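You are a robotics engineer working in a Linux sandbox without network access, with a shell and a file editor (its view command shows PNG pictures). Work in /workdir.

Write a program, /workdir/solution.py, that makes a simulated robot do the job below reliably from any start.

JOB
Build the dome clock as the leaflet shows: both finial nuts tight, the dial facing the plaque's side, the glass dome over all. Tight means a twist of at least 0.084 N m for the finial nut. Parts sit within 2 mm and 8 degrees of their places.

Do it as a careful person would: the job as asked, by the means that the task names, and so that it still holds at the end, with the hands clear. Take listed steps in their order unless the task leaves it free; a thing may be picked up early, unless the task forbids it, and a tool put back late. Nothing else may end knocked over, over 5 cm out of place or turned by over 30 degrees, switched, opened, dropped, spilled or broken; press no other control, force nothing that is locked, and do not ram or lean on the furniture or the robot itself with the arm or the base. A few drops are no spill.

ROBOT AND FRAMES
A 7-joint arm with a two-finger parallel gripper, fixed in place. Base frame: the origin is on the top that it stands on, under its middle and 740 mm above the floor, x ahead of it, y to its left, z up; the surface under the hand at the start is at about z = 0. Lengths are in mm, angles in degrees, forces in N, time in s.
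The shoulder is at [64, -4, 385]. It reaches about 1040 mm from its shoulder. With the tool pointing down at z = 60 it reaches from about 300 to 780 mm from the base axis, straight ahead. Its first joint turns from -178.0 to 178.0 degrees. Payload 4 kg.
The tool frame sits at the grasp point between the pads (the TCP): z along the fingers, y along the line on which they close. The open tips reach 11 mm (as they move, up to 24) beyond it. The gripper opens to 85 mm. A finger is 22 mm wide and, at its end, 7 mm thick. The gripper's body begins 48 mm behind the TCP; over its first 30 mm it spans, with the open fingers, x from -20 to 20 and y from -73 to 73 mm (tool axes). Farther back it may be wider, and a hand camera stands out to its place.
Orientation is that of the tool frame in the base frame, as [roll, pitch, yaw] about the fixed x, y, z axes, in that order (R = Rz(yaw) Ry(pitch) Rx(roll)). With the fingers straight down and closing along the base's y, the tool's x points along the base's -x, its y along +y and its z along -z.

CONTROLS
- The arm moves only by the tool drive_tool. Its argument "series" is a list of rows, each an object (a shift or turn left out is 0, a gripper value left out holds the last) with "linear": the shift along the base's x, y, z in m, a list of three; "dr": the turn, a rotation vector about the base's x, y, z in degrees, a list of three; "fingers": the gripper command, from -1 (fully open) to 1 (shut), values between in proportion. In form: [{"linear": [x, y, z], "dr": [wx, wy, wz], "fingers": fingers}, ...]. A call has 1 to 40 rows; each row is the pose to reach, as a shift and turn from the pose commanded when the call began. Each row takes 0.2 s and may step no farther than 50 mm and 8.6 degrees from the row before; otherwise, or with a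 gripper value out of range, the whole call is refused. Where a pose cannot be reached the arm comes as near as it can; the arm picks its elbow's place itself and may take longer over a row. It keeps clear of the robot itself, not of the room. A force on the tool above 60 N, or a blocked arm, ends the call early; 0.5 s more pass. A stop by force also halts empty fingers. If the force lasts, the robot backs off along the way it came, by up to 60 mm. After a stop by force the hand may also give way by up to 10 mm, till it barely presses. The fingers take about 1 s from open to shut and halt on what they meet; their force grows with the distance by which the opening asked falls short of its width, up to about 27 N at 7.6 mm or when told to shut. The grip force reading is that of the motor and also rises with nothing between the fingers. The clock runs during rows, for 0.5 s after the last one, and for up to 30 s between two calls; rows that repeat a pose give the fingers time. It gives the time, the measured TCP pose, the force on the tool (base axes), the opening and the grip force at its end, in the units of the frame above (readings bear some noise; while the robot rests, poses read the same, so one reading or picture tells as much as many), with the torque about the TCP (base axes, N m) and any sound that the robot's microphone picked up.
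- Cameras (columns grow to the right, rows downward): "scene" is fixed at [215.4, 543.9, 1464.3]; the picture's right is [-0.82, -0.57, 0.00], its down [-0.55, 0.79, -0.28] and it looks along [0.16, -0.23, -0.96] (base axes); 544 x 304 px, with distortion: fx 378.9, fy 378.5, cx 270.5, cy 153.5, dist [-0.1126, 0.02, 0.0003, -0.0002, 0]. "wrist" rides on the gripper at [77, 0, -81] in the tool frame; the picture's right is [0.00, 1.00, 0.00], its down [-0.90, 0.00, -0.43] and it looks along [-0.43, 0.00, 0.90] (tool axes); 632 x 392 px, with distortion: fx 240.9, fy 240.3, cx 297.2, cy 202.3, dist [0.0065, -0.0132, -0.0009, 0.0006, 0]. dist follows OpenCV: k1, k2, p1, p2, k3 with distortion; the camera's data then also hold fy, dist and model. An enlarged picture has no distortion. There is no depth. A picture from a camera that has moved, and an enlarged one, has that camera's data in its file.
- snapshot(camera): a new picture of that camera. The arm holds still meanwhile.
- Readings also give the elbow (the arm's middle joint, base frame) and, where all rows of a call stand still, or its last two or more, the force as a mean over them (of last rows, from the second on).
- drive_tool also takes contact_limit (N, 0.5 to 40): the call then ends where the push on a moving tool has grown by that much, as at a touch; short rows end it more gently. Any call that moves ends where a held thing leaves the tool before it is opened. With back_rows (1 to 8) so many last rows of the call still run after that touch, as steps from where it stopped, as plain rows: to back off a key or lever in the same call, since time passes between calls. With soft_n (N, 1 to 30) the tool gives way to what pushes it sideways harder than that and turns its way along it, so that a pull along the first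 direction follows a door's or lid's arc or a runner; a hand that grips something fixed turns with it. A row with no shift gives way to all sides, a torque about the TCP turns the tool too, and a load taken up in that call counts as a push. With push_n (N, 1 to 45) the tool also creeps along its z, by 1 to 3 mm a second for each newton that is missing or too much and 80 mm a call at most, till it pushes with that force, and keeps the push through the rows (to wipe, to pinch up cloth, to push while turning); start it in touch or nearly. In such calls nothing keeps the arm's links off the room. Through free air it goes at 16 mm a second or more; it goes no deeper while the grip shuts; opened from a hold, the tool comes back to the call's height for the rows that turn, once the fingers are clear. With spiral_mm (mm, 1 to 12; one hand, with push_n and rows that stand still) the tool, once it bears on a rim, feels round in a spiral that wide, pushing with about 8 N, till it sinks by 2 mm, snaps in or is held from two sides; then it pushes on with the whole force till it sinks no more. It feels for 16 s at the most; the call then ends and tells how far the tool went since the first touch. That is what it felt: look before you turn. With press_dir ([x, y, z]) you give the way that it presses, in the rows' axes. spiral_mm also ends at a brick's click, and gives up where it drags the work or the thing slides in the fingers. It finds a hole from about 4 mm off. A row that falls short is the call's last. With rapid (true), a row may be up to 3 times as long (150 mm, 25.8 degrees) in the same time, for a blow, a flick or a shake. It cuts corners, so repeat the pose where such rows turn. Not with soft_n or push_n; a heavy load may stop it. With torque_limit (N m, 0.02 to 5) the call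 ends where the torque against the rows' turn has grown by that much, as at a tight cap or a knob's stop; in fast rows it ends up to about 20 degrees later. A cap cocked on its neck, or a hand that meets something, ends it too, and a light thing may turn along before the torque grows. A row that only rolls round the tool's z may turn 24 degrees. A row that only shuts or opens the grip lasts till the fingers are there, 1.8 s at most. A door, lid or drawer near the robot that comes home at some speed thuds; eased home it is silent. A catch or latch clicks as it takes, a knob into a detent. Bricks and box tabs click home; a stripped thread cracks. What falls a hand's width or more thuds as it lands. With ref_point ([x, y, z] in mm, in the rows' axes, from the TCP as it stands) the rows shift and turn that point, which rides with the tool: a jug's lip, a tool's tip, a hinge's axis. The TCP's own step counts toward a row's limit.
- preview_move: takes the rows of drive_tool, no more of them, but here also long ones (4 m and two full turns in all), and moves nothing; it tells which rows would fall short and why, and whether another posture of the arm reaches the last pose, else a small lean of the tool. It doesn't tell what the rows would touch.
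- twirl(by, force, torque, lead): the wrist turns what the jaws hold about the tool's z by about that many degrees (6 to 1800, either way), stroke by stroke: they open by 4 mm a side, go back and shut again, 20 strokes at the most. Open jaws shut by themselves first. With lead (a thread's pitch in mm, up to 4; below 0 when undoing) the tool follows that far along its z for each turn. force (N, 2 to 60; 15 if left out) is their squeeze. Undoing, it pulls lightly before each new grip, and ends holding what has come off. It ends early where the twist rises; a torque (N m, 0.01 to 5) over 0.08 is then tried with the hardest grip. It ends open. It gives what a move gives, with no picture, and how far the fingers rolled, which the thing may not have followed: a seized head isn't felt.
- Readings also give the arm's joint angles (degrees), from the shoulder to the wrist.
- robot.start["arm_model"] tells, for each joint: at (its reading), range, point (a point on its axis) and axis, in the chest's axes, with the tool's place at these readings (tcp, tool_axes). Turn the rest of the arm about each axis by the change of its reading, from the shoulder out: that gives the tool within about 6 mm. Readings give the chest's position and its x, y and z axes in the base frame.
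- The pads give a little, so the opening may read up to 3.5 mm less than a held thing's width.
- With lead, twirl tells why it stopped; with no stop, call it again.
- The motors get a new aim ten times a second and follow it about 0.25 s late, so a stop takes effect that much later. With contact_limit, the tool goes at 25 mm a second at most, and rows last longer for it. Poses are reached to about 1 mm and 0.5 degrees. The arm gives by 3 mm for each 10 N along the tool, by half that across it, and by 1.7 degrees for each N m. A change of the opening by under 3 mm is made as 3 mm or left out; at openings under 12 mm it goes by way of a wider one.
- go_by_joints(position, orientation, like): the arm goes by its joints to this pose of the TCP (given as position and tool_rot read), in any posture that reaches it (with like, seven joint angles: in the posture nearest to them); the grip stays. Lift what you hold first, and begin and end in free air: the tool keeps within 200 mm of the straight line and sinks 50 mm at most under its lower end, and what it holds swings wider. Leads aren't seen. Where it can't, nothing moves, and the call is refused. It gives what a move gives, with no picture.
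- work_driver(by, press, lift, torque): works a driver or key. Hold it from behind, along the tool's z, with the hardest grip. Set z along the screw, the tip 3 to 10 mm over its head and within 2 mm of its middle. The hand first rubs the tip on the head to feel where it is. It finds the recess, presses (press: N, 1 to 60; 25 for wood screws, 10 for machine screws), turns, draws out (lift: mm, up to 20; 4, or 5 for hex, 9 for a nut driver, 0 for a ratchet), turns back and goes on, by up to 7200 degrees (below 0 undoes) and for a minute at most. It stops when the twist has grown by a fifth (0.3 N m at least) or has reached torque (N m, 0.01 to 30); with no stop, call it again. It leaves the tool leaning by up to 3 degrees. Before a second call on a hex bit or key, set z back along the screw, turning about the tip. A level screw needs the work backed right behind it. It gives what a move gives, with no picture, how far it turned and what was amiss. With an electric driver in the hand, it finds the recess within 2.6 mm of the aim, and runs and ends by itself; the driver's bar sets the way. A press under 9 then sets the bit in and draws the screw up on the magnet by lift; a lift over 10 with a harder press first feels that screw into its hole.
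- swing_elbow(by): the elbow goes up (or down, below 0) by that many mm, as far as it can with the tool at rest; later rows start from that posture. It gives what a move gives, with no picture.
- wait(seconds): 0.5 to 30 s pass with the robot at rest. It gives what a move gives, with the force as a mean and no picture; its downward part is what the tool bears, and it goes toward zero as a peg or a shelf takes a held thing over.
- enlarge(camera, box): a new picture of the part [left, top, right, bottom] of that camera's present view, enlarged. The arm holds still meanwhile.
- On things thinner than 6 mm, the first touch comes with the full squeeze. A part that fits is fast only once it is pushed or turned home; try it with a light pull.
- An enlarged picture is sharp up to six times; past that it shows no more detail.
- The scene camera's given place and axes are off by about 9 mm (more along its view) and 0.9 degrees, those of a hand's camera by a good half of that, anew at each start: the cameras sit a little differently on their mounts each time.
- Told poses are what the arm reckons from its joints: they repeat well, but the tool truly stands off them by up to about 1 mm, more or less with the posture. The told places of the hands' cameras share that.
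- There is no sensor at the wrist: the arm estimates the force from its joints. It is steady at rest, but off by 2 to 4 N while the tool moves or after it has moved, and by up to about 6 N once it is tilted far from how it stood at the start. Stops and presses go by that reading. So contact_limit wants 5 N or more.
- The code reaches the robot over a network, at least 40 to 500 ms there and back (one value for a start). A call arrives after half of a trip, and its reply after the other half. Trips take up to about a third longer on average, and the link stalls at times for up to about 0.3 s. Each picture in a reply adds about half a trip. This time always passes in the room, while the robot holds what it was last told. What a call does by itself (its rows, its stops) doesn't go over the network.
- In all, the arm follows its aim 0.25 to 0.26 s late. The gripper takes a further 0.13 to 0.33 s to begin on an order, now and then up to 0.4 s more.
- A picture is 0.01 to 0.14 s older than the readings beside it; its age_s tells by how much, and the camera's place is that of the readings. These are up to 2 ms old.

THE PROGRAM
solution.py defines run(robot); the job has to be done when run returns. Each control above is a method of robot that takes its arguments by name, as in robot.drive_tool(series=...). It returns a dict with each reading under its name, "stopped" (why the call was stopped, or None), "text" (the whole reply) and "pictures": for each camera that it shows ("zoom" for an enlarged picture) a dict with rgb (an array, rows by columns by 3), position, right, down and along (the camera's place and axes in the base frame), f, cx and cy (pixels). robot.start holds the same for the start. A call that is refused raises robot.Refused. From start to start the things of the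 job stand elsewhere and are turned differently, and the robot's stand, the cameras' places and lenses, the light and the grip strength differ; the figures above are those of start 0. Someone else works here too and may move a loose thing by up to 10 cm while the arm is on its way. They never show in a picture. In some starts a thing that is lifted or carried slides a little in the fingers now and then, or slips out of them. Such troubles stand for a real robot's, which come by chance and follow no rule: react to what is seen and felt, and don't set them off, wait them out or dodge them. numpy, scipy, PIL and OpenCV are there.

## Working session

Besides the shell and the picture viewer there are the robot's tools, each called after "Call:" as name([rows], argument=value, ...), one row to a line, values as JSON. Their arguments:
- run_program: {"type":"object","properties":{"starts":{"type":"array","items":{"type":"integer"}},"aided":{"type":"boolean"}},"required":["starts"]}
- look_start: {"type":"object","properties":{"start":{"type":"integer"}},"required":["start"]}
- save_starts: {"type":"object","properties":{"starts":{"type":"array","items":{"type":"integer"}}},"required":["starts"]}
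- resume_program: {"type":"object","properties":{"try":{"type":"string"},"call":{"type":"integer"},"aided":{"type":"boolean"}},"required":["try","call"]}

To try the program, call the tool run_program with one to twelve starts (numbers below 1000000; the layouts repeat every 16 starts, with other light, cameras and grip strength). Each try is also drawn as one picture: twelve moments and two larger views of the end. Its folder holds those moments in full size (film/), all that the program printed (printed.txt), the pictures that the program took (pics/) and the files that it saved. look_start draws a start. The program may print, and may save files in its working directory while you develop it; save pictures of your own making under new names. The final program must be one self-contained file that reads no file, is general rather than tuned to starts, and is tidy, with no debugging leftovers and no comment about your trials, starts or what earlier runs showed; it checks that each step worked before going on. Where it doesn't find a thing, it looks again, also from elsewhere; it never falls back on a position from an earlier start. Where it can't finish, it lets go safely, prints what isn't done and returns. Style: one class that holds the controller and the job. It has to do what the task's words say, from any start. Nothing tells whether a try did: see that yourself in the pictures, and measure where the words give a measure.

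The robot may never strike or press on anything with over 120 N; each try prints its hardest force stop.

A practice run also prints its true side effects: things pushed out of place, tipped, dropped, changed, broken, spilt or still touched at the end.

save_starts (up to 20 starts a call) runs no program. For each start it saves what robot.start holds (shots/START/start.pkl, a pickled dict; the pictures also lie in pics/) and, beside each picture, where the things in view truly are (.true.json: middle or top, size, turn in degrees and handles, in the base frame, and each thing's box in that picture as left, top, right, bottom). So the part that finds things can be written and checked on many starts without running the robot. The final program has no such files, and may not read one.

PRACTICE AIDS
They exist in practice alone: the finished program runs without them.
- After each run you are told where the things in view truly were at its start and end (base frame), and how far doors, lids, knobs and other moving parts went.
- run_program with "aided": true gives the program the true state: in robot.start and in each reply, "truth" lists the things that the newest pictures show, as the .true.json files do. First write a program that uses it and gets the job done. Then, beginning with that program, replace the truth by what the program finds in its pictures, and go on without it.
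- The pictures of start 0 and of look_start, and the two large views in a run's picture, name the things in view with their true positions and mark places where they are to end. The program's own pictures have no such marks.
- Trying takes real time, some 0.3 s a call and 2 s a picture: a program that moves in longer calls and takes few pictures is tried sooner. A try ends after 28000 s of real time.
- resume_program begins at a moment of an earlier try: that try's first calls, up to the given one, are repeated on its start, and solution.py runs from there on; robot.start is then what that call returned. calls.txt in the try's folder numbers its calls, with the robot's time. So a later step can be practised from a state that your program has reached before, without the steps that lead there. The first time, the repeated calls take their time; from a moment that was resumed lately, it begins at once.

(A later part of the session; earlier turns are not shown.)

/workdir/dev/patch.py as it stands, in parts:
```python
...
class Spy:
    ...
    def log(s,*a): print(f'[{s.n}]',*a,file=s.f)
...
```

Call:
run_program(starts=[97,98,100,101,105,107,108,110], aided=true)

```text
start 97: the program ran to its end; ended at 3947 s after 1742 calls; force stops 0; side effects: none; picture: runs/026_start97/film.png
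truly, at the start (base frame, mm): dome clock base middle [339.0, 341.0, 50.0], turned 123.0 degrees; guard cup middle [468.0, 553.0, 7.0], turned -38.0 degrees; pendulum carrier middle [703.0, 446.0, 29.0], turned 104.0 degrees; pendulum ball middle [742.0, 409.0, 8.0], turned -85.0 degrees; pendulum ball middle [621.0, 322.0, 17.0], turned -40.0 degrees; pendulum ball middle [489.0, 156.0, 8.0], turned 143.0 degrees; pendulum ball middle [551.0, 238.0, 8.0], turned 32.0 degrees; column plinth middle [513.0, 200.0, 5.0], turned -85.0 degrees; fluted column middle [671.0, 342.0, 37.0], turned -136.0 degrees; column plinth middle [460.0, 289.0, 5.0], turned 43.0 degrees; fluted column middle [617.0, 289.0, 37.0], turned -136.0 degrees; clock platform middle [268.0, 146.0, 25.0], turned -135.0 degrees; dome clock movement middle [430.0, 52.0, 30.0], turned 134.0 degrees; dial crest middle [279.0, 72.0, 27.0], turned -135.0 degrees; glass dome middle [241.0, -60.0, 89.0], turned -136.0 degrees; finial nut middle [442.0, 166.0, 7.0], turned 138.0 degrees
truly, at the end (base frame, mm): dome clock base middle [327.0, 357.0, 50.0], turned 106.0 degrees; guard cup middle [327.0, 357.0, 27.0], turned -54.0 degrees; pendulum carrier middle [327.0, 357.0, 54.0], turned 16.0 degrees; pendulum ball middle [338.0, 376.0, 44.0], turned -54.0 degrees; pendulum ball middle [316.0, 338.0, 44.0], turned 116.0 degrees; pendulum ball middle [346.0, 346.0, 44.0], turned -128.0 degrees; pendulum ball middle [308.0, 367.0, 44.0], turned -172.0 degrees; column plinth middle [337.0, 319.0, 25.0], turned -66.0 degrees; fluted column middle [337.0, 319.0, 58.0], turned -135.0 degrees; column plinth middle [316.0, 394.0, 25.0], turned 40.0 degrees; fluted column middle [316.0, 394.0, 58.0],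 turned -108.0 degrees; clock platform middle [326.0, 357.0, 92.0], turned -74.0 degrees; dome clock movement middle [430.0, 52.0, 30.0], turned 134.0 degrees; dial crest middle [159.0, 380.0, 13.0], turned -100.0 degrees; glass dome middle [460.0, 201.0, 89.0], turned -111.0 degrees; finial nut middle [316.0, 394.0, 102.0], turned 87.0 degrees
A mishap: there is no clear way for the arm.
A mishap: there is no clear way for the arm.
A mishap: there is no clear way for the arm.
A mishap: the column plinth slipped out of the fingers.
A mishap: the finial nut slipped out of the fingers.
A mishap: the finial nut does not get tight.
A mishap: the finial nut is not on its rod.
A mishap: a move was stopped: it fell short.
A mishap: there is no clear way for the arm.
A mishap: there is no clear way for the arm.
A mishap: a move was stopped: it fell short.
A mishap: there is no clear way for the arm.
Not fitted: finial nut, finial nut, movement, crest, glass dome.
MB 841 calls 1742 cpu 453

start 98: the program ran to its end; ended at 2886 s after 1507 calls; force stops 2, the hardest at 67 N; side effects: none; picture: runs/026_start98/film.png
truly, at the start (base frame, mm): dome clock base middle [306.0, 370.0, 50.0], turned -166.0 degrees; guard cup middle [164.0, 508.0, 7.0], turned 140.0 degrees; pendulum carrier middle [122.0, 569.0, 29.0], turned -112.0 degrees; pendulum ball middle [126.0, 321.0, 8.0], turned -37.0 degrees; pendulum ball middle [398.0, 507.0, 17.0], turned 57.0 degrees; pendulum ball middle [161.0, 709.0, 8.0], turned -39.0 degrees; column plinth middle [195.0, 421.0, 5.0], turned 115.0 degrees; fluted column middle [424.0, 644.0, 37.0], turned -98.0 degrees; column plinth middle [443.0, 409.0, 5.0], turned 11.0 degrees; fluted column middle [413.0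, 570.0, 37.0], turned -98.0 degrees; clock platform middle [284.0, 186.0, 25.0], turned -89.0 degrees; dome clock movement middle [427.0, 318.0, 27.0], turned 98.0 degrees; dial crest middle [344.0, 143.0, 27.0], turned -89.0 degrees; glass dome middle [327.0, -8.0, 89.0], turned 160.0 degrees; finial nut middle [152.0, 219.0, 7.0], turned -165.0 degrees; finial nut middle [167.0, 45.0, 7.0], turned 114.0 degrees
truly, at the end (base frame, mm): dome clock base middle [233.0, 328.0, 50.0], turned 161.0 degrees; guard cup middle [166.0, 397.0, 12.0], turned -91.0 degrees; pendulum carrier middle [121.0, 415.0, 16.0], turned 168.0 degrees; pendulum ball middle [140.0, 427.0, 8.0], turned 105.0 degrees; pendulum ball middle [134.0, 396.0, 8.0], turned -103.0 degrees; pendulum ball middle [58.0, 433.0, 8.0], turned 96.0 degrees; pendulum ball middle [39.0, 424.0, 8.0], turned 10.0 degrees; column plinth middle [196.0, 339.0, 25.0], turned 80.0 degrees; fluted column middle [196.0, 339.0, 58.0], turned -139.0 degrees; clock platform middle [233.0, 327.0, 92.0], turned -18.0 degrees; dome clock movement middle [427.0, 318.0, 27.0], turned 98.0 degrees; glass dome middle [327.0, -8.0, 89.0], turned 160.0 degrees; movement parts board middle [314.0, 186.0, 11.0], turned -89.0 degrees; pendulum parts board middle [334.0, 612.0, 13.0], turned -98.0 degrees; leaflet middle [578.0, 375.0, 133.0], turned -91.0 degrees
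A mishap: the arm refused a move: it found no way there; nothing moved.
A mishap: the finial nut is not on its rod.
A mishap: a move was stopped: it fell short.
A mishap: a move was stopped: the force on the tool passed its limit at 60 N (the readings are from after the stop); the commanded pose is now the measured one.
A mishap: a move was stopped: the force on the tool passed its limit at 67 N (the readings are from after the stop); the commanded pose is now the measured one.
A mishap: the finial nut slipped out of the fingers.
A mishap: the base is not where it was.
A mishap: the finial nut is not on its rod.
A mishap: a move was stopped: it fell short.
Not fitted: finial nut, finial nut, movement, crest, glass dome.
MB 819 calls 1507 cpu 375

start 100: the program ran to its end; ended at 3890 s after 1816 calls; force stops 0; side effects: none; picture: runs/026_start100/film.png
truly, at the start (base frame, mm): dome clock base middle [532.0, 75.0, 50.0], turned 42.0 degrees; guard cup middle [820.0, 252.0, 7.0], turned -10.0 degrees; pendulum carrier middle [488.0, 311.0, 29.0], turned 64.0 degrees; pendulum ball middle [428.0, 189.0, 8.0], turned 170.0 degrees; pendulum ball middle [512.0, 215.0, 8.0], turned 100.0 degrees; pendulum ball middle [801.0, 261.0, 8.0], turned -174.0 degrees; pendulum ball middle [660.0, 206.0, 17.0], turned -30.0 degrees; column plinth middle [594.0, 251.0, 14.0], turned -126.0 degrees; fluted column middle [744.0, 191.0, 37.0], turned -136.0 degrees; column plinth middle [621.0, 15.0, 5.0], turned -27.0 degrees; fluted column middle [690.0, 139.0, 37.0], turned -136.0 degrees; clock platform middle [377.0, -22.0, 25.0], turned -136.0 degrees; dome clock movement middle [406.0, 145.0, 27.0], turned -35.0 degrees; dial crest middle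 [387.0, -96.0, 27.0], turned -136.0 degrees; glass dome middle [216.0, -156.0, 89.0], turned -118.0 degrees; finial nut middle [287.0, 164.0, 7.0], turned -66.0 degrees
truly, at the end (base frame, mm): dome clock base middle [532.0, 75.0, 50.0], turned 41.0 degrees; guard cup middle [531.0, 75.0, 27.0], turned -163.0 degrees; pendulum carrier middle [531.0, 75.0, 54.0], turned 41.0 degrees; pendulum ball middle [530.0, 53.0, 44.0], turned 92.0 degrees; pendulum ball middle [532.0, 97.0, 44.0], turned 110.0 degrees; pendulum ball middle [553.0, 73.0, 44.0], turned 28.0 degrees; pendulum ball middle [509.0, 76.0, 44.0], turned -13.0 degrees; column plinth middle [502.0, 49.0, 25.0], turned -136.0 degrees; fluted column middle [502.0, 49.0, 58.0], turned -151.0 degrees; fluted column middle [561.0, 101.0, 58.0], turned -137.0 degrees; clock platform middle [531.0, 75.0, 91.0], turned -139.0 degrees; dome clock movement middle [533.0, 73.0, 117.0], turned 41.0 degrees; dial crest middle [353.0, -321.0, 2.0], turned 8.0 degrees; glass dome middle [380.0, 321.0, 89.0], turned -24.0 degrees; finial nut middle [561.0, 101.0, 102.0], turned 148.0 degrees; finial nut middle [502.0, 50.0, 102.0], turned -179.0 degrees
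A mishap: the pendulum ball slipped out of the fingers.
A mishap: the pendulum ball is no longer where it was.
A mishap: there is no clear way for the arm.
A mishap: the arm refused a move: it found no way there; nothing moved.
A mishap: the finial nut slipped out of the fingers.
A mishap: the crest slipped out of the fingers.
A mishap: the glass dome slipped out of the fingers.
A mishap: the fingers missed the crest.
A mishap: the fingers missed the crest.
A mishap: the crest slipped out of the fingers.
A mishap: the fingers missed the crest.
A mishap: the fingers missed the crest.
A mishap: the fingers missed the crest.
Not fitted: crest, glass dome.
MB 782 calls 1816 cpu 434

start 101: the program ran to its end; ended at 3110 s after 1372 calls; force stops 0; side effects: none; picture: runs/026_start101/film.png
truly, at the start (base frame, mm): dome clock base middle [464.0, 123.0, 50.0], turned -133.0 degrees; guard cup middle [539.0, 199.0, 12.0], turned 6.0 degrees; pendulum carrier middle [678.0, 251.0, 38.0], turned -141.0 degrees; pendulum ball middle [754.0, 149.0, 8.0], turned -28.0 degrees; pendulum ball middle [308.0, 163.0, 8.0], turned -166.0 degrees; pendulum ball middle [602.0, 375.0, 17.0], turned -21.0 degrees; pendulum ball middle [608.0, 81.0, 8.0], turned 120.0 degrees; column plinth middle [436.0, 340.0, 5.0], turned 35.0 degrees; fluted column middle [743.0, 260.0, 37.0], turned -118.0 degrees; column plinth middle [535.0, 375.0, 5.0], turned 31.0 degrees; fluted column middle [708.0, 194.0, 37.0], turned -118.0 degrees; clock platform middle [350.0, -11.0, 25.0], turned -133.0 degrees; dome clock movement middle [354.0, 221.0, 27.0], turned -122.0 degrees; dial crest middle [364.0, -84.0, 27.0], turned -133.0 degrees; glass dome middle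 [288.0, -243.0, 89.0], turned 161.0 degrees; finial nut middle [450.0, -140.0, 7.0], turned -159.0 degrees
truly, at the end (base frame, mm): dome clock base middle [464.0, 124.0, 50.0], turned -133.0 degrees; guard cup middle [465.0, 124.0, 27.0], turned -29.0 degrees; pendulum carrier middle [465.0, 124.0, 54.0], turned -133.0 degrees; pendulum ball middle [443.0, 123.0, 44.0], turned 134.0 degrees; pendulum ball middle [464.0, 146.0, 44.0], turned -126.0 degrees; pendulum ball middle [487.0, 124.0, 44.0], turned -64.0 degrees; pendulum ball middle [465.0, 102.0, 44.0], turned 84.0 degrees; column plinth middle [438.0, 95.0, 25.0], turned 40.0 degrees; fluted column middle [491.0, 152.0, 58.0], turned -127.0 degrees; column plinth middle [491.0, 152.0, 25.0], turned 1.0 degrees; clock platform middle [465.0, 124.0, 91.0], turned -133.0 degrees; dome clock movement middle [463.0, 126.0, 117.0], turned -133.0 degrees; dial crest middle [465.0, 124.0, 146.0], turned -133.0 degrees; glass dome middle [465.0, 124.0, 103.0], turned -138.0 degrees; finial nut middle [491.0, 152.0, 102.0], turned 171.0 degrees; finial nut middle [438.0, 95.0, 102.0], turned 173.0 degrees
A mishap: the column plinth is no longer where it was.
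A mishap: the finial nut slipped out of the fingers.
The clock is built.
MB 794 calls 1372 cpu 347

start 105: the program ran to its end; ended at 3555 s after 1460 calls; force stops 0; side effects: none; picture: runs/026_start105/film.png
truly, at the start (base frame, mm): dome clock base middle [465.0, 194.0, 50.0], turned -137.0 degrees; guard cup middle [288.0, 357.0, 7.0], turned -43.0 degrees; pendulum carrier middle [642.0, 220.0, 27.0], turned -55.0 degrees; pendulum ball middle [524.0, 484.0, 8.0], turned -21.0 degrees; pendulum ball middle [351.0, 232.0, 8.0], turned -20.0 degrees; pendulum ball middle [605.0, 104.0, 8.0], turned 68.0 degrees; pendulum ball middle [483.0, 296.0, 8.0], turned -118.0 degrees; column plinth middle [577.0, 155.0, 5.0], turned -160.0 degrees; fluted column middle [730.0, 357.0, 37.0], turned -128.0 degrees; column plinth middle [734.0, 397.0, 14.0], turned 158.0 degrees; fluted column middle [684.0, 298.0, 37.0], turned -128.0 degrees; clock platform middle [333.0, 98.0, 25.0], turned -137.0 degrees; dome clock movement middle [442.0, -51.0, 15.0], turned 105.0 degrees; dial crest middle [342.0, 24.0, 27.0], turned -137.0 degrees; glass dome middle [251.0, -114.0, 89.0], turned 92.0 degrees; finial nut middle [367.0, 281.0, 7.0], turned 63.0 degrees
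truly, at the end (base frame, mm): dome clock base middle [465.0, 194.0, 50.0], turned -137.0 degrees; guard cup middle [466.0, 193.0, 27.0], turned -60.0 degrees; pendulum carrier middle [466.0, 193.0, 54.0], turned -47.0 degrees; pendulum ball middle [488.0, 193.0, 44.0], turned 117.0 degrees; pendulum ball middle [466.0, 171.0, 44.0], turned -102.0 degrees; column plinth middle [437.0, 167.0, 25.0], turned -168.0 degrees; column plinth middle [494.0, 219.0, 25.0], turned 134.0 degrees; fluted column middle [437.0, 166.0, 58.0], turned -131.0 degrees; clock platform middle [466.0, 193.0, 91.0], turned -137.0 degrees; dome clock movement middle [464.0, 195.0, 117.0], turned -137.0 degrees; dial crest middle [466.0, 193.0, 146.0], turned -137.0 degrees; glass dome middle [466.0, 193.0, 103.0], turned 137.0 degrees; finial nut middle [437.0, 167.0, 102.0], turned 90.0 degrees; finial nut middle [494.0, 220.0, 102.0], turned 15.0 degrees; movement parts board middle [354.0, 75.0, 11.0], turned -137.0 degrees; leaflet middle [672.0, -7.0, 133.0], turned -135.0 degrees
A mishap: the movement does not go on.
The clock is built.
MB 781 calls 1460 cpu 353

start 107: the program ran to its end; ended at 3720 s after 1640 calls; force stops 0; side effects: none; picture: runs/026_start107/film.png
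truly, at the start (base frame, mm): dome clock base middle [507.0, 145.0, 50.0], turned -120.0 degrees; guard cup middle [491.0, 307.0, 10.0], turned -58.0 degrees; pendulum carrier middle [327.0, 297.0, 29.0], turned 43.0 degrees; pendulum ball middle [485.0, 390.0, 8.0], turned 54.0 degrees; pendulum ball middle [544.0, 484.0, 8.0], turned -158.0 degrees; pendulum ball middle [694.0, 277.0, 17.0], turned 50.0 degrees; column plinth middle [645.0, 500.0, 5.0], turned -144.0 degrees; fluted column middle [704.0, 308.0, 37.0], turned -135.0 degrees; column plinth middle [643.0, 294.0, 14.0], turned 16.0 degrees; fluted column middle [650.0, 255.0, 37.0], turned -135.0 degrees; clock platform middle [322.0, 88.0, 25.0], turned -135.0 degrees; dome clock movement middle [461.0, -30.0, 15.0], turned 27.0 degrees; dial crest middle [333.0, 15.0, 27.0], turned -135.0 degrees; glass dome middle [276.0, -157.0, 89.0], turned -56.0 degrees; finial nut middle [441.0, 407.0, 7.0], turned -120.0 degrees; finial nut middle [242.0, 168.0, 7.0], turned -15.0 degrees
truly, at the end (base frame, mm): dome clock base middle [506.0, 146.0, 50.0], turned -122.0 degrees; guard cup middle [507.0, 146.0, 27.0], turned -36.0 degrees; pendulum carrier middle [507.0, 146.0, 54.0], turned -32.0 degrees; pendulum ball middle [485.0, 141.0, 44.0], turned -176.0 degrees; pendulum ball middle [502.0, 167.0, 44.0], turned 158.0 degrees; column plinth middle [486.0, 112.0, 25.0], turned -32.0 degrees; fluted column middle [486.0, 113.0, 58.0], turned -149.0 degrees; clock platform middle [506.0, 145.0, 91.0], turned -122.0 degrees; dome clock movement middle [461.0, -30.0, 15.0], turned 27.0 degrees; dial crest middle [333.0, 15.0, 27.0], turned -135.0 degrees; glass dome middle [276.0, -157.0, 89.0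], turned -56.0 degrees; finial nut middle [485.0, 113.0, 105.0], turned -74.0 degrees; finial nut middle [242.0, 168.0, 7.0], turned -15.0 degrees; movement parts board middle [343.0, 67.0, 11.0], turned -135.0 degrees
A mishap: the guard cup is no longer where it was.
A mishap: the finial nut is no longer where it was.
A mishap: the finial nut is no longer where it was.
A mishap: the finial nut is no longer where it was.
A mishap: the finial nut is no longer where it was.
A mishap: the finial nut is no longer where it was.
A mishap: the finial nut is no longer where it was.
A mishap: the finial nut is no longer where it was.
A mishap: the finial nut is not on its rod.
Not fitted: finial nut, finial nut, movement, crest, glass dome.
MB 803 calls 1640 cpu 367

start 108: the program ran to its end; ended at 1252 s after 506 calls; force stops 0; side effects: none; picture: runs/026_start108/film.png
truly, at the start (base frame, mm): dome clock base middle [259.0, 412.0, 50.0], turned -169.0 degrees; guard cup middle [94.0, 404.0, 7.0], turned 142.0 degrees; pendulum carrier middle [116.0, 346.0, 29.0], turned -80.0 degrees; pendulum ball middle [419.0, 541.0, 8.0], turned -24.0 degrees; pendulum ball middle [326.0, 625.0, 17.0], turned 73.0 degrees; pendulum ball middle [146.0, 486.0, 8.0], turned 152.0 degrees; pendulum ball middle [274.0, 754.0, 8.0], turned 105.0 degrees; column plinth middle [369.0, 373.0, 5.0], turned -174.0 degrees; fluted column middle [367.0, 658.0, 37.0], turned -85.0 degrees; column plinth middle [452.0, 655.0, 5.0], turned -137.0 degrees; fluted column middle [373.0, 584.0, 37.0], turned -85.0 degrees; clock platform middle [265.0, 240.0, 25.0], turned -90.0 degrees; dome clock movement middle [458.0, 151.0, 27.0], turned 165.0 degrees; dial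 crest middle [325.0, 196.0, 27.0], turned -90.0 degrees; glass dome middle [226.0, 40.0, 89.0], turned -74.0 degrees; finial nut middle [143.0, 428.0, 7.0], turned 48.0 degrees
truly, at the end (base frame, mm): dome clock base middle [259.0, 412.0, 50.0], turned -169.0 degrees; pendulum carrier middle [260.0, 412.0, 54.0], turned -80.0 degrees; pendulum ball middle [419.0, 541.0, 8.0], turned -24.0 degrees; pendulum ball middle [326.0, 625.0, 17.0], turned 73.0 degrees; pendulum ball middle [483.0, -78.0, 8.0], turned 58.0 degrees; pendulum ball middle [274.0, 754.0, 8.0], turned 105.0 degrees; column plinth middle [369.0, 373.0, 5.0], turned -174.0 degrees; fluted column middle [367.0, 658.0, 37.0], turned -85.0 degrees; column plinth middle [452.0, 655.0, 5.0], turned -137.0 degrees; fluted column middle [373.0, 584.0, 37.0], turned -85.0 degrees; clock platform middle [265.0, 240.0, 25.0], turned -90.0 degrees; dome clock movement middle [458.0, 151.0, 27.0], turned 165.0 degrees; glass dome middle [226.0, 40.0, 89.0], turned -74.0 degrees; finial nut middle [143.0, 428.0, 7.0], turned 48.0 degrees; finial nut middle [407.0, 443.0, 7.0], turned 6.0 degrees
A mishap: there is no clear way for the arm.
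A mishap: there is no clear way for the arm.
A mishap: there is no clear way for the arm.
A mishap: there is no clear way for the arm.
A mishap: there is no clear way for the arm.
A mishap: there is no clear way for the arm.
A mishap: there is no clear way for the arm.
A mishap: there is no clear way for the arm.
Not fitted: pendulum ball, pendulum ball, pendulum ball, pendulum ball, column plinth, column plinth, fluted column, fluted column, platform, finial nut, finial nut, movement, crest, glass dome.
MB 778 calls 506 cpu 108

start 110: the program ran to its end; ended at 3002 s after 1677 calls; force stops 0; side effects: none; picture: runs/026_start110/film.png
truly, at the start (base frame, mm): dome clock base middle [569.0, 95.0, 50.0], turned -164.0 degrees; guard cup middle [414.0, 230.0, 7.0], turned 52.0 degrees; pendulum carrier middle [359.0, 173.0, 29.0], turned -88.0 degrees; pendulum ball middle [554.0, 396.0, 8.0], turned -121.0 degrees; pendulum ball middle [602.0, 344.0, 17.0], turned 83.0 degrees; pendulum ball middle [492.0, 273.0, 8.0], turned 74.0 degrees; pendulum ball middle [615.0, -34.0, 8.0], turned -153.0 degrees; column plinth middle [844.0, 244.0, 5.0], turned -66.0 degrees; fluted column middle [773.0, 245.0, 37.0], turned -142.0 degrees; fluted column middle [714.0, 199.0, 37.0], turned -142.0 degrees; clock platform middle [392.0, 18.0, 25.0], turned -135.0 degrees; dome clock movement middle [375.0, -172.0, 27.0], turned -125.0 degrees; dial crest middle [404.0, -56.0, 27.0], turned -135.0 degrees; glass dome middle [251.0, -135.0, 89.0], turned -120.0 degrees; finial nut middle [285.0, 113.0, 7.0], turned -48.0 degrees; finial nut middle [495.0, -85.0, 16.0], turned -91.0 degrees
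truly, at the end (base frame, mm): dome clock base middle [569.0, 95.0, 50.0], turned -164.0 degrees; pendulum carrier middle [569.0, 94.0, 54.0], turned -74.0 degrees; pendulum ball middle [550.0, 105.0, 44.0], turned -162.0 degrees; pendulum ball middle [588.0, 84.0, 44.0], turned 42.0 degrees; pendulum ball middle [579.0, 114.0, 44.0], turned 40.0 degrees; pendulum ball middle [558.0, 75.0, 44.0], turned -74.0 degrees; column plinth middle [607.0, 106.0, 25.0], turned -71.0 degrees; fluted column middle [421.0, 261.0, 28.0], turned -128.0 degrees; fluted column middle [531.0, 84.0, 58.0], turned -163.0 degrees; clock platform middle [392.0, 18.0, 25.0], turned -135.0 degrees; dome clock movement middle [375.0, -172.0, 27.0], turned -125.0 degrees; dial crest middle [404.0, -56.0, 27.0], turned -135.0 degrees; glass dome middle [251.0, -135.0, 89.0], turned -120.0 degrees; finial nut middle [285.0, 113.0, 7.0], turned -48.0 degrees; finial nut middle [495.0, -85.0, 16.0], turned -91.0 degrees
A mishap: the pendulum carrier slipped out of the fingers.
A mishap: the pendulum ball slipped out of the fingers.
A mishap: a move was stopped: it fell short.
A mishap: a move was stopped: it fell short.
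A mishap: the pendulum ball slipped out of the fingers.
A mishap: the pendulum ball slipped out of the fingers.
A mishap: there is no clear way for the arm.
A mishap: there is no clear way for the arm.
A mishap: the fluted column is no longer where it was.
A mishap: there is no clear way for the arm.
A mishap: there is no clear way for the arm.
A mishap: there is no clear way for the arm.
A mishap: there is no clear way for the arm.
A mishap: there is no clear way for the arm.
Not fitted: fluted column, platform, finial nut, finial nut, movement, crest, glass dome.
MB 805 calls 1677 cpu 375
```

```bash
cd /workdir && cat > dev/lg <<'E'
#!/bin/bash
# lg run from to [regex] [width]
awk -F'[][]' -v a=$2 -v b=$3 '$2>=a && $2<=b' /workdir/runs/$1*/log.txt | grep -v 'off aim\|TEXT' | grep -E "${4:-.}" | sed -e 's/, / /g; s/\.[0-9]\([] ]\)/\1/g; s/  */ /g; s/{.contact_limit.: /L/; s/; the commanded.*//; s/ t [0-9.]*//; s/pendulum //; s/stopped in row/row/; s/the force on the tool changed by as much as was asked/touch/' | cut -c1-${5:-150}
E
chmod +x dev/lg; for s in 108 97 110; do echo "--- $s"; grep -B1 -h '!! TROUBLE' runs/026_start$s/log.txt | grep -v '^--\|TROUBLE in assemble\|TEXT' | cut -c1-150 | sed 's/, / /g' | head -32; done
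```

```text
--- 108
[330]  . drive 20  [464.3 -87.3 475.7] [179.9 40.0 -150.2] F [0.4 -1.8 1.2] g 84.8 q [-105 38 -108 106 18 51 -152] t 756.4
[330] !! TROUBLE in examine_ball there is no clear way for the arm
[355]  . drive 20  [464.5 -87.6 475.7] [-180.0 40.1 -150.1] F [0.5 -1.6 1.1] g 84.8 q [-105 38 -108 106 18 51 -152] t 826.6
[355] !! TROUBLE in examine_ball there is no clear way for the arm
[380]  . drive 21  [464.4 -87.5 501.3] [180.0 40.0 -150.0] F [0.1 1.4 0.9] g 84.8 q [-105 37 -110 102 17 55 -153] t 897.6
[380] !! TROUBLE in examine_ball there is no clear way for the arm
[405]  . drive 20  [464.5 -87.6 476.0] [179.9 40.0 -150.1] F [-0.3 -1.5 0.8] g 84.8 q [-105 38 -108 106 18 51 -152] t 967.7
[405] !! TROUBLE in examine_ball there is no clear way for the arm
[430]  . drive 20  [465.1 -87.3 476.0] [180.0 39.9 -149.9] F [0.7 -1.2 1.7] g 84.8 q [-104 38 -108 106 18 51 -152] t 1037.9
[430] !! TROUBLE in examine_ball there is no clear way for the arm
[455]  . drive 21  [465.0 -87.0 501.0] [-180.0 40.0 -150.0] F [0.9 -1.3 1.1] g 84.8 q [-105 37 -110 102 17 55 -153] t 1109.1
[455] !! TROUBLE in examine_ball there is no clear way for the arm
[480]  . drive 20  [465.2 -87.5 476.1] [-179.9 40.0 -149.8] F [1.5 -1.0 0.2] g 84.8 q [-104 38 -108 106 18 51 -152] t 1179.9
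[480] !! TROUBLE in examine_ball there is no clear way for the arm
[505]  . drive 21  [464.5 -87.6 501.4] [179.8 40.1 -150.1] F [1.2 -1.1 1.5] g 84.8 q [-105 37 -110 102 17 55 -152] t 1250.2
[505] !! TROUBLE in examine_ball there is no clear way for the arm
--- 97
[121]  . drive 11  [144.9 -182.2 401.4] [180.0 9.9 -90.1] F [0.7 0.3 1.6] g 85.3 q [-66 -7 4 115 -3 82 -20] t 217.1
[121] !! TROUBLE in take_stock there is no clear way for the arm
[242]  . drive 14  [145.0 -183.0 475.6] [-179.9 10.1 -90.0] F [0.3 1.2 1.1] g 85.3 q [-65 -9 4 102 -3 96 -20] t 438.8
[242] !! TROUBLE in take_stock there is no clear way for the arm
[363]  . drive 11  [144.3 -183.3 401.1] [-179.9 9.9 -89.9] F [-0.1 0.6 1.3] g 85.3 q [-66 -7 4 115 -3 81 -19] t 670.8
[363] !! TROUBLE in take_stock there is no clear way for the arm
[1069] !! TROUBLE in pick the column plinth slipped out of the fingers
[1307] !! TROUBLE in insert the finial nut slipped out of the fingers
[1424]  . drive 4 {'contact_limit': 7} [317.3 373.2 116.7] [179.9 0.6 -164.7] F [2.4 1.3 0.4] g 21.5 q [86 52 49 107 -53 47 -174] t 3172.6
[1424] !! TROUBLE in tighten the finial nut does not get tight
[1451]   fit refit finial nut [1451] d [-0.15  0.84 -1.32] w [ 0.09 -0.02  0.  ] share 0.21 len 21
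[1451] !! TROUBLE in tighten the finial nut is not on its rod
[1638]  . drive 4  [315.8 374.5 125.6] [180.0 -2.9 -15.1] F [5.3 0.8 3.3] g 13.3 q [58 42 2 106 3 32 -75] t 3752.7
[1638] !! TROUBLE in insert a move was stopped: it fell short
[1671] == set_down  cpu 439
[1671] !! TROUBLE in set_down there is no clear way for the arm
[1671] == set_down  cpu 440
[1671] !! TROUBLE in set_down there is no clear way for the arm
[1671] !! TROUBLE in recover there is no clear way for the arm
[1721]  . drive 4  [316.8 373.5 125.9] [-179.6 2.3 -44.8] F [2.2 1.9 3.4] g 13.3 q [53 42 -1 106 -2 32 -97] t 3906.7
[1721] !! TROUBLE in insert a move was stopped: it fell short
[1741]  . drive 1  [260.4 556.1 96.6] [179.9 9.8 164.9] F [3.2 -0.9 1.2] g 22.9 q [75 57 0 74 14 49 81] t 3945.5
[1741] !! TROUBLE in pick there is no clear way for the arm
--- 110
[314] !! TROUBLE in insert the pendulum carrier slipped out of the fingers
[561] !! TROUBLE in insert the pendulum ball slipped out of the fingers
[686]  . drive 21  [343.6 318.2 225.6] [179.9 40.0 -165.0] F [2.3 0.2 -1.2] g 84.9 q [110 35 54 137 -30 -7 158] t 1227.6
[686] !! TROUBLE in examine_ball a move was stopped: it fell short
[783]  . drive 18  [323.4 351.3 227.9] [179.9 40.1 -150.1] F [1.9 -0.8 -0.5] g 84.9 q [100 29 40 140 -22 -16 164] t 1408.8
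[783] !! TROUBLE in examine_ball a move was stopped: it fell short
[841] !! TROUBLE in set_down the pendulum ball slipped out of the fingers
[919] !! TROUBLE in set_down the pendulum ball slipped out of the fingers
[1525] == insert fluted column cpu 356
[1525] !! TROUBLE in insert there is no clear way for the arm
[1525] == set_down  cpu 357
[1525] !! TROUBLE in set_down there is no clear way for the arm
[1525] !! TROUBLE in recover there is no clear way for the arm
[1664]   fit refit fluted column [1661 1664] d [ 2.09  3.67 -3.5 ] w [ 2.72 -0.59 -0.  ] share 0.17 len 27
[1664] !! TROUBLE in pick the fluted column is no longer where it was
[1667] == survey  cpu 375
[1667] !! TROUBLE in survey there is no clear way for the arm
[1667] !! TROUBLE in search there is no clear way for the arm
[1667] !! TROUBLE in recover there is no clear way for the arm
[1669] == survey  cpu 375
[1669] !! TROUBLE in survey there is no clear way for the arm
[1669] !! TROUBLE in search there is no clear way for the arm
[1671] == survey  cpu 375
[1671] !! TROUBLE in survey there is no clear way for the arm
[1671] !! TROUBLE in search there is no clear way for the arm
[1673] == survey  cpu 375
[1673] !! TROUBLE in survey there is no clear way for the arm
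[1673] !! TROUBLE in search there is no clear way for the arm
[1675] == survey  cpu 375
[1675] !! TROUBLE in survey there is no clear way for the arm
[1675] !! TROUBLE in search there is no clear way for the arm
```

```bash
cd /workdir && dev/lg 026_start108 305 337; echo; dev/lg 026_start97 108 122; echo; dev/lg 026_start110 672 690; echo; dev/lg 026_start110 1512 1532;  echo; dev/lg 026_start110 1655 1670
```

```text
[305] . go_by 0 [435 -92 103] [179 0 -165] F [1 1 -0] g 84 q [-12 40 2 118 -5 21 -146]
[306] . drive 3 [435 -92 102] [179 0 -164] F [1 1 -0] g 84 q [-12 40 2 118 -5 21 -146]
[307] recognise [297 301 307] ball [481.61 -78. 8.34] tilt 0 share 0.68
[307] == examine_ball cpu 55
[308] . go_by 0 [481 -77 36] [180 -0 -150] F [2 0 1] g 84 q [-10 52 1 110 -1 19 -139]
[309] . drive 3 [481 -77 37] [-179 -0 -150] F [2 0 1] g 84 q [-10 52 1 110 -1 18 -139]
[311] . go_by 0 [481 -78 37] [179 -0 -95] F [1 0 -0] g 84 q [-10 52 0 110 0 19 -85]
[312] . go_by 0 [481 -78 36] [-179 0 -45] F [0 0 -0] g 84 q [-11 52 0 110 0 18 -34]
[313] . drive 3 [481 -78 37] [-179 0 -45] F [0 -0 -0] g 84 q [-11 52 0 110 0 18 -35]
[315] . drive 4 [481 -78 76] [-179 0 -45] F [2 0 -0] g 84 q [-11 46 0 110 0 23 -34]
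[316] . go_by 0 [491 -61 50] [179 39 59] F [2 2 -2] g 84 q [11 66 -1 84 33 64 24]
[317] . drive 3 [491 -61 30] [179 40 59] F [2 2 -2] g 84 q [12 68 0 83 33 63 24]
[319] . drive 6 [491 -61 125] [179 40 59] F [1 2 -2] g 84 q [11 57 -1 86 32 70 28]
[320] . go_by 0 [519 -143 161] [168 52 86] F [1 1 0] g 84 q [13 52 0 111 76 56 12]
[321] . go_by 0 [468 -64 125] [179 40 134] F [1 0 0] g 84 q [16 46 1 138 124 42 -7]
[322] . drive 6 [467 -64 29] [179 40 135] F [1 -0 1] g 84 q [13 65 -3 134 133 54 -19]
[324] . drive 9 [467 -64 201] [179 40 134] F [1 -0 0] g 84 q [21 31 7 138 107 32 15]
[325] . go_by 0 [365 -66 84] [171 5 45] F [1 0 0] g 84 q [-2 41 1 136 89 10 -40]
[326] . go_by 0 [374 -19 40] [-164 8 -50] F [2 -0 1] g 84 q [-29 52 -10 134 64 -12 -92]
[327] . go_by 0 [465 -87 49] [-179 39 -149] F [1 -0 1] g 84 q [-53 63 -18 131 46 -32 -147]
[328] . drive 3 [464 -87 30] [-179 39 -150] F [1 -2 0] g 84 q [-52 66 -17 130 44 -34 -145]
[330] . drive 20 [464 -87 475] [179 40 -150] F [0 -1 1] g 84 q [-105 38 -108 106 18 51 -152]
[330] !! TROUBLE in examine_ball there is no clear way for the arm
[330] !! TROUBLE in assemble there is no clear way for the arm
[330] == recover cpu 60
[330] == assemble ball cpu 60
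[330] == examine_ball cpu 60
[331] . go_by 0 [498 -32 246] [162 17 -162] F [-0 -2 -0] g 84 q [-54 38 -49 108 5 39 -150]
[332] . go_by 0 [481 -78 125] [-179 0 -164] F [1 0 -0] g 84 q [-9 40 2 110 -3 30 -152]
[333] . drive 6 [481 -78 37] [-179 0 -164] F [1 0 -1] g 84 q [-9 52 2 110 -5 18 -150]
[335] . go_by 0 [481 -78 37] [179 0 -112] F [0 -0 -0] g 84 q [-10 52 2 110 -5 19 -97]
[336] . go_by 0 [481 -77 37] [180 0 -59] F [2 -0 -1] g 84 q [-11 52 0 110 1 18 -50]
[337] . drive 3 [481 -77 37] [180 0 -60] F [2 -0 -1] g 84 q [-11 52 0 110 1 18 -50]

[108] . go_by 0 [372 189 108] [167 5 -7] F [0 1 2] g 85 q [36 44 0 110 8 40 -49]
[109] . go_by 0 [239 57 125] [-179 20 45] F [1 2 2] g 85 q [27 35 0 137 12 28 6]
[110] . drive 3 [239 57 119] [-179 20 45] F [2 1 2] g 85 q [27 37 0 137 12 26 6]
[111] . drive 3 [229 54 116] [-179 20 45] F [0 -1 2] g 85 q [28 37 1 139 13 24 5]
[113] . drive 3 [239 57 120] [-179 20 45] F [2 0 4] g 85 q [27 36 0 137 12 26 6]
[114] . drive 6 [239 57 200] [-179 20 45] F [0 0 1] g 85 q [25 22 -3 134 9 45 10]
[115] . go_by 0 [276 -106 200] [180 10 -30] F [0 0 1] g 85 q [-26 20 2 131 -2 39 -1]
[116] . drive 3 [277 -106 188] [179 10 -29] F [1 -0 4] g 85 q [-26 22 2 132 -2 36 -1]
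[118] . go_by 0 [145 -182 187] [180 10 -90] F [1 1 3] g 85 q [-70 18 1 140 -7 32 -13]
[119] . drive 3 [145 -182 187] [180 10 -90] F [2 1 3] g 85 q [-69 18 1 140 -7 32 -13]
[120] recognise [112 117 120] finial nut [147.56 -28.01 7 ] tilt 90 share 0.44
[121] . drive 11 [144 -182 401] [180 9 -90] F [0 0 1] g 85 q [-66 -7 4 115 -3 82 -20]
[121] !! TROUBLE in take_stock there is no clear way for the arm
[121] == recover cpu 37
[121] == take_stock cpu 37

[672] . drive 3 [376 336 50] [-180 40 45] F [2 0 2] g 84 q [46 77 1 50 -2 93 0]
[673] . go_by 0 [381 318 31] [179 40 -15] F [1 0 0] g 84 q [28 71 0 74 -28 70 -24]
[674] . drive 3 [381 318 30] [179 40 -15] F [1 0 0] g 84 q [28 71 0 74 -28 70 -24]
[676] . drive 3 [381 318 51] [179 40 -15] F [1 1 1] g 84 q [28 68 0 75 -28 71 -25]
[677] . go_by 0 [367 304 31] [-179 40 -74] F [2 2 1] g 84 q [17 62 0 117 -91 40 -1]
[678] . drive 3 [367 304 31] [-179 40 -74] F [2 2 1] g 84 q [17 62 0 117 -91 40 -1]
[680] . drive 6 [367 304 126] [-179 40 -74] F [2 0 0] g 84 q [18 47 1 120 -78 42 -18]
[681] . go_by 0 [304 235 42] [-172 5 13] F [1 2 1] g 84 q [39 49 5 126 -64 14 40]
[682] . go_by 0 [332 218 42] [165 8 98] F [-0 0 0] g 84 q [60 50 10 132 -54 -10 99]
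[683] . go_by 0 [344 317 100] [-179 40 -164] F [1 -1 0] g 84 q [84 52 18 138 -36 -36 154]
[684] . drive 5 [344 317 30] [-179 40 -165] F [1 -0 0] g 84 q [81 65 12 134 -35 -44 148]
[686] . drive 21 [343 318 225] [179 40 -165] F [2 0 -1] g 84 q [110 35 54 137 -30 -7 158]
[686] !! TROUBLE in examine_ball a move was stopped: it fell short
[686] !! TROUBLE in assemble a move was stopped: it fell short
[686] == recover cpu 165
[686] == assemble ball cpu 165
[686] == examine_ball cpu 165
[687] . go_by 0 [362 323 37] [179 0 -165] F [0 0 0] g 84 q [47 52 1 107 -2 20 150]
[688] . drive 3 [363 323 37] [179 0 -165] F [0 0 0] g 84 q [47 52 1 107 -2 20 150]
[690] . go_by 0 [363 323 37] [179 0 140] F [0 0 1] g 84 q [46 52 0 107 1 20 92]

[1512] . go_by 0 [690 163 134] [179 -2 29] F [0 0 2] g 21 q [14 60 0 59 0 59 16]
[1513] . go_by 0 [769 243 124] [179 -4 29] F [-0 -0 2] g 21 q [19 78 1 19 -1 78 12]
[1514] . drive 4 [769 243 93] [179 -4 29] F [0 1 3] g 21 q [19 80 0 20 -1 75 12]
[1515] . drive 3 [769 243 108] [179 -4 29] F [1 1 1] g 21 q [19 79 0 20 -1 76 12]
[1516] . drive 4 [747 282 108] [179 -4 29] F [0 1 4] g 21 q [22 76 0 26 -1 73 8]
[1518] . drive 4 [769 243 107] [-180 -4 29] F [0 1 3] g 21 q [18 79 0 20 -1 76 12]
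[1519] . drive 3 [769 243 93] [179 -4 29] F [-0 1 2] g 21 q [18 80 0 20 -1 75 12]
[1520] fit refit fluted column [1517 1520] d [ 1.45 0.41 -0.59] w [0.01 0.01 0. ] share 0.50 len 68
[1521] . drive 5 L7} [770 243 82] [179 -4 29] F [0 0 3] g 21 q [18 81 0 19 -1 75 12]
[1522] . drive 8 L7} [771 244 67] [179 -4 29] F [1 1 3] g 21 q [18 83 0 19 -1 74 12]
[1523] . drive 1 [771 244 67] [179 -5 29] F [1 1 4] g 11 q [18 83 0 19 -1 74 12]
[1524] . drive 8 [770 244 90] [179 -5 29] F [-0 -1 1] g 11 q [18 81 0 19 -1 75 12]
[1525] fit settle fluted column [1525] d [-0.18 0.12 0.16] w [-0.18 -0.87 -0.02] share 0.43 len 42
[1525] == insert fluted column cpu 356
[1525] !! TROUBLE in insert there is no clear way for the arm
[1525] !! TROUBLE in assemble there is no clear way for the arm
[1525] == recover cpu 357
[1525] == set_down cpu 357
[1525] !! TROUBLE in set_down there is no clear way for the arm
[1525] !! TROUBLE in recover there is no clear way for the arm
[1525] == recover cpu 358
[1525] == set_down cpu 358
[1526] . drive 3 [770 243 101] [179 -5 29] F [-0 0 1] g 11 q [18 80 0 19 -1 76 12]
[1527] . go_by 0 [634 297 87] [-179 -5 34] F [2 0 1] g 11 q [26 61 -1 66 0 47 8]
[1528] . go_by 0 [418 259 101] [-180 -6 39] F [2 0 2] g 11 q [35 42 0 114 0 18 5]
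[1529] . drive 3 [418 258 75] [-180 -6 39] F [0 -0 2] g 11 q [35 46 -1 114 0 14 5]
[1530] . drive 10 L7} [418 259 60] [-180 -5 39] F [0 1 2] g 11 q [35 48 -1 114 0 12 5]
[1531] NEWPOS fluted column [421. 261. 28.] tilt 0 nearest old 210 tool [418. 259. 60.]
[1531] . drive 1 [418 259 60] [180 -5 40] F [0 1 2] g 25 q [35 48 -1 114 0 12 5]
[1532] . drive 8 [418 259 85] [180 -6 40] F [0 1 1] g 25 q [35 44 -1 114 0 16 5]

[1655] . drive 6 [256 394 201] [-180 10 -135] F [1 1 1] g 20 q [59 29 -10 114 18 29 143]
[1656] . go_by 0 [291 400 203] [-175 22 -136] F [-0 -1 2] g 20 q [67 28 -3 120 50 20 108]
[1657] . go_by 0 [262 419 200] [-179 27 -135] F [0 -1 1] g 20 q [71 28 -2 126 86 14 69]
[1658] . drive 8 [262 419 54] [-179 27 -135] F [0 -1 1] g 20 q [57 55 -21 127 134 38 26]
[1659] . drive 3 [262 419 69] [-179 27 -135] F [1 -0 1] g 20 q [57 52 -21 128 132 36 27]
[1660] . drive 4 [294 386 69] [-179 27 -135] F [0 -0 2] g 20 q [50 52 -21 131 140 37 25]
[1662] . drive 4 [262 419 69] [-179 27 -135] F [1 -1 2] g 20 q [57 52 -21 128 132 36 27]
[1663] . drive 3 [262 419 54] [-179 27 -135] F [1 0 1] g 20 q [57 55 -21 127 134 38 25]
[1664] fit refit fluted column [1661 1664] d [ 2.09 3.67 -3 ] w [ 2.72 -0.59 -0. ] share 0.17 len 27
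[1664] !! TROUBLE in pick the fluted column is no longer where it was
[1664] !! TROUBLE in assemble the fluted column is no longer where it was
[1664] == recover cpu 372
[1665] . drive 11 [262 418 279] [179 28 -135] F [1 -1 1] g 20 q [52 19 -26 121 54 27 104]
[1665] == search cpu 372
[1666] . drive 12 [262 418 504] [179 28 -135] F [1 -0 1] g 20 q [35 5 -41 92 19 61 145]
[1667] . drive 1 [262 418 504] [179 28 -135] F [1 -0 1] g 85 q [35 5 -41 91 19 62 145]
[1667] == survey cpu 375
[1667] !! TROUBLE in survey there is no clear way for the arm
[1667] !! TROUBLE in search there is no clear way for the arm
[1667] !! TROUBLE in recover there is no clear way for the arm
[1667] == recover cpu 375
[1668] . drive 12 [262 419 729] [179 27 -135] F [0 -0 2] g 85 q [52 16 -42 34 32 109 152]
[1668] == assemble fluted column cpu 375
[1668] == search cpu 375
[1669] . drive 12 [263 418 757] [179 28 -135] F [0 -0 1] g 85 q [66 20 -23 18 29 118 159]
[1669] == survey cpu 375
[1669] !! TROUBLE in survey there is no clear way for the arm
[1669] !! TROUBLE in search there is no clear way for the arm
[1669] !! TROUBLE in assemble there is no clear way for the arm
[1669] == recover cpu 375
[1670] . drive 12 [263 418 759] [179 28 -135] F [1 -0 1] g 85 q [66 21 -22 16 30 118 159]
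[1670] == assemble fluted column cpu 375
[1670] == search cpu 375
```

```bash
cd /workdir && ls && wc -l dev/p*.py
```

```text
__pycache__
dev
dev_backup1
dev_backup2
dev_backup3
pics
runs
shots
show_truth.py
solution.py
start0
   205 dev/p1.py
   208 dev/p2.py
   139 dev/p3.py
   233 dev/p4.py
    72 dev/p4b.py
   441 dev/p5.py
   279 dev/p6.py
   160 dev/p7.py
   102 dev/patch.py
    27 dev/patch_stock.py
    13 dev/patch_survey.py
  1879 total
```

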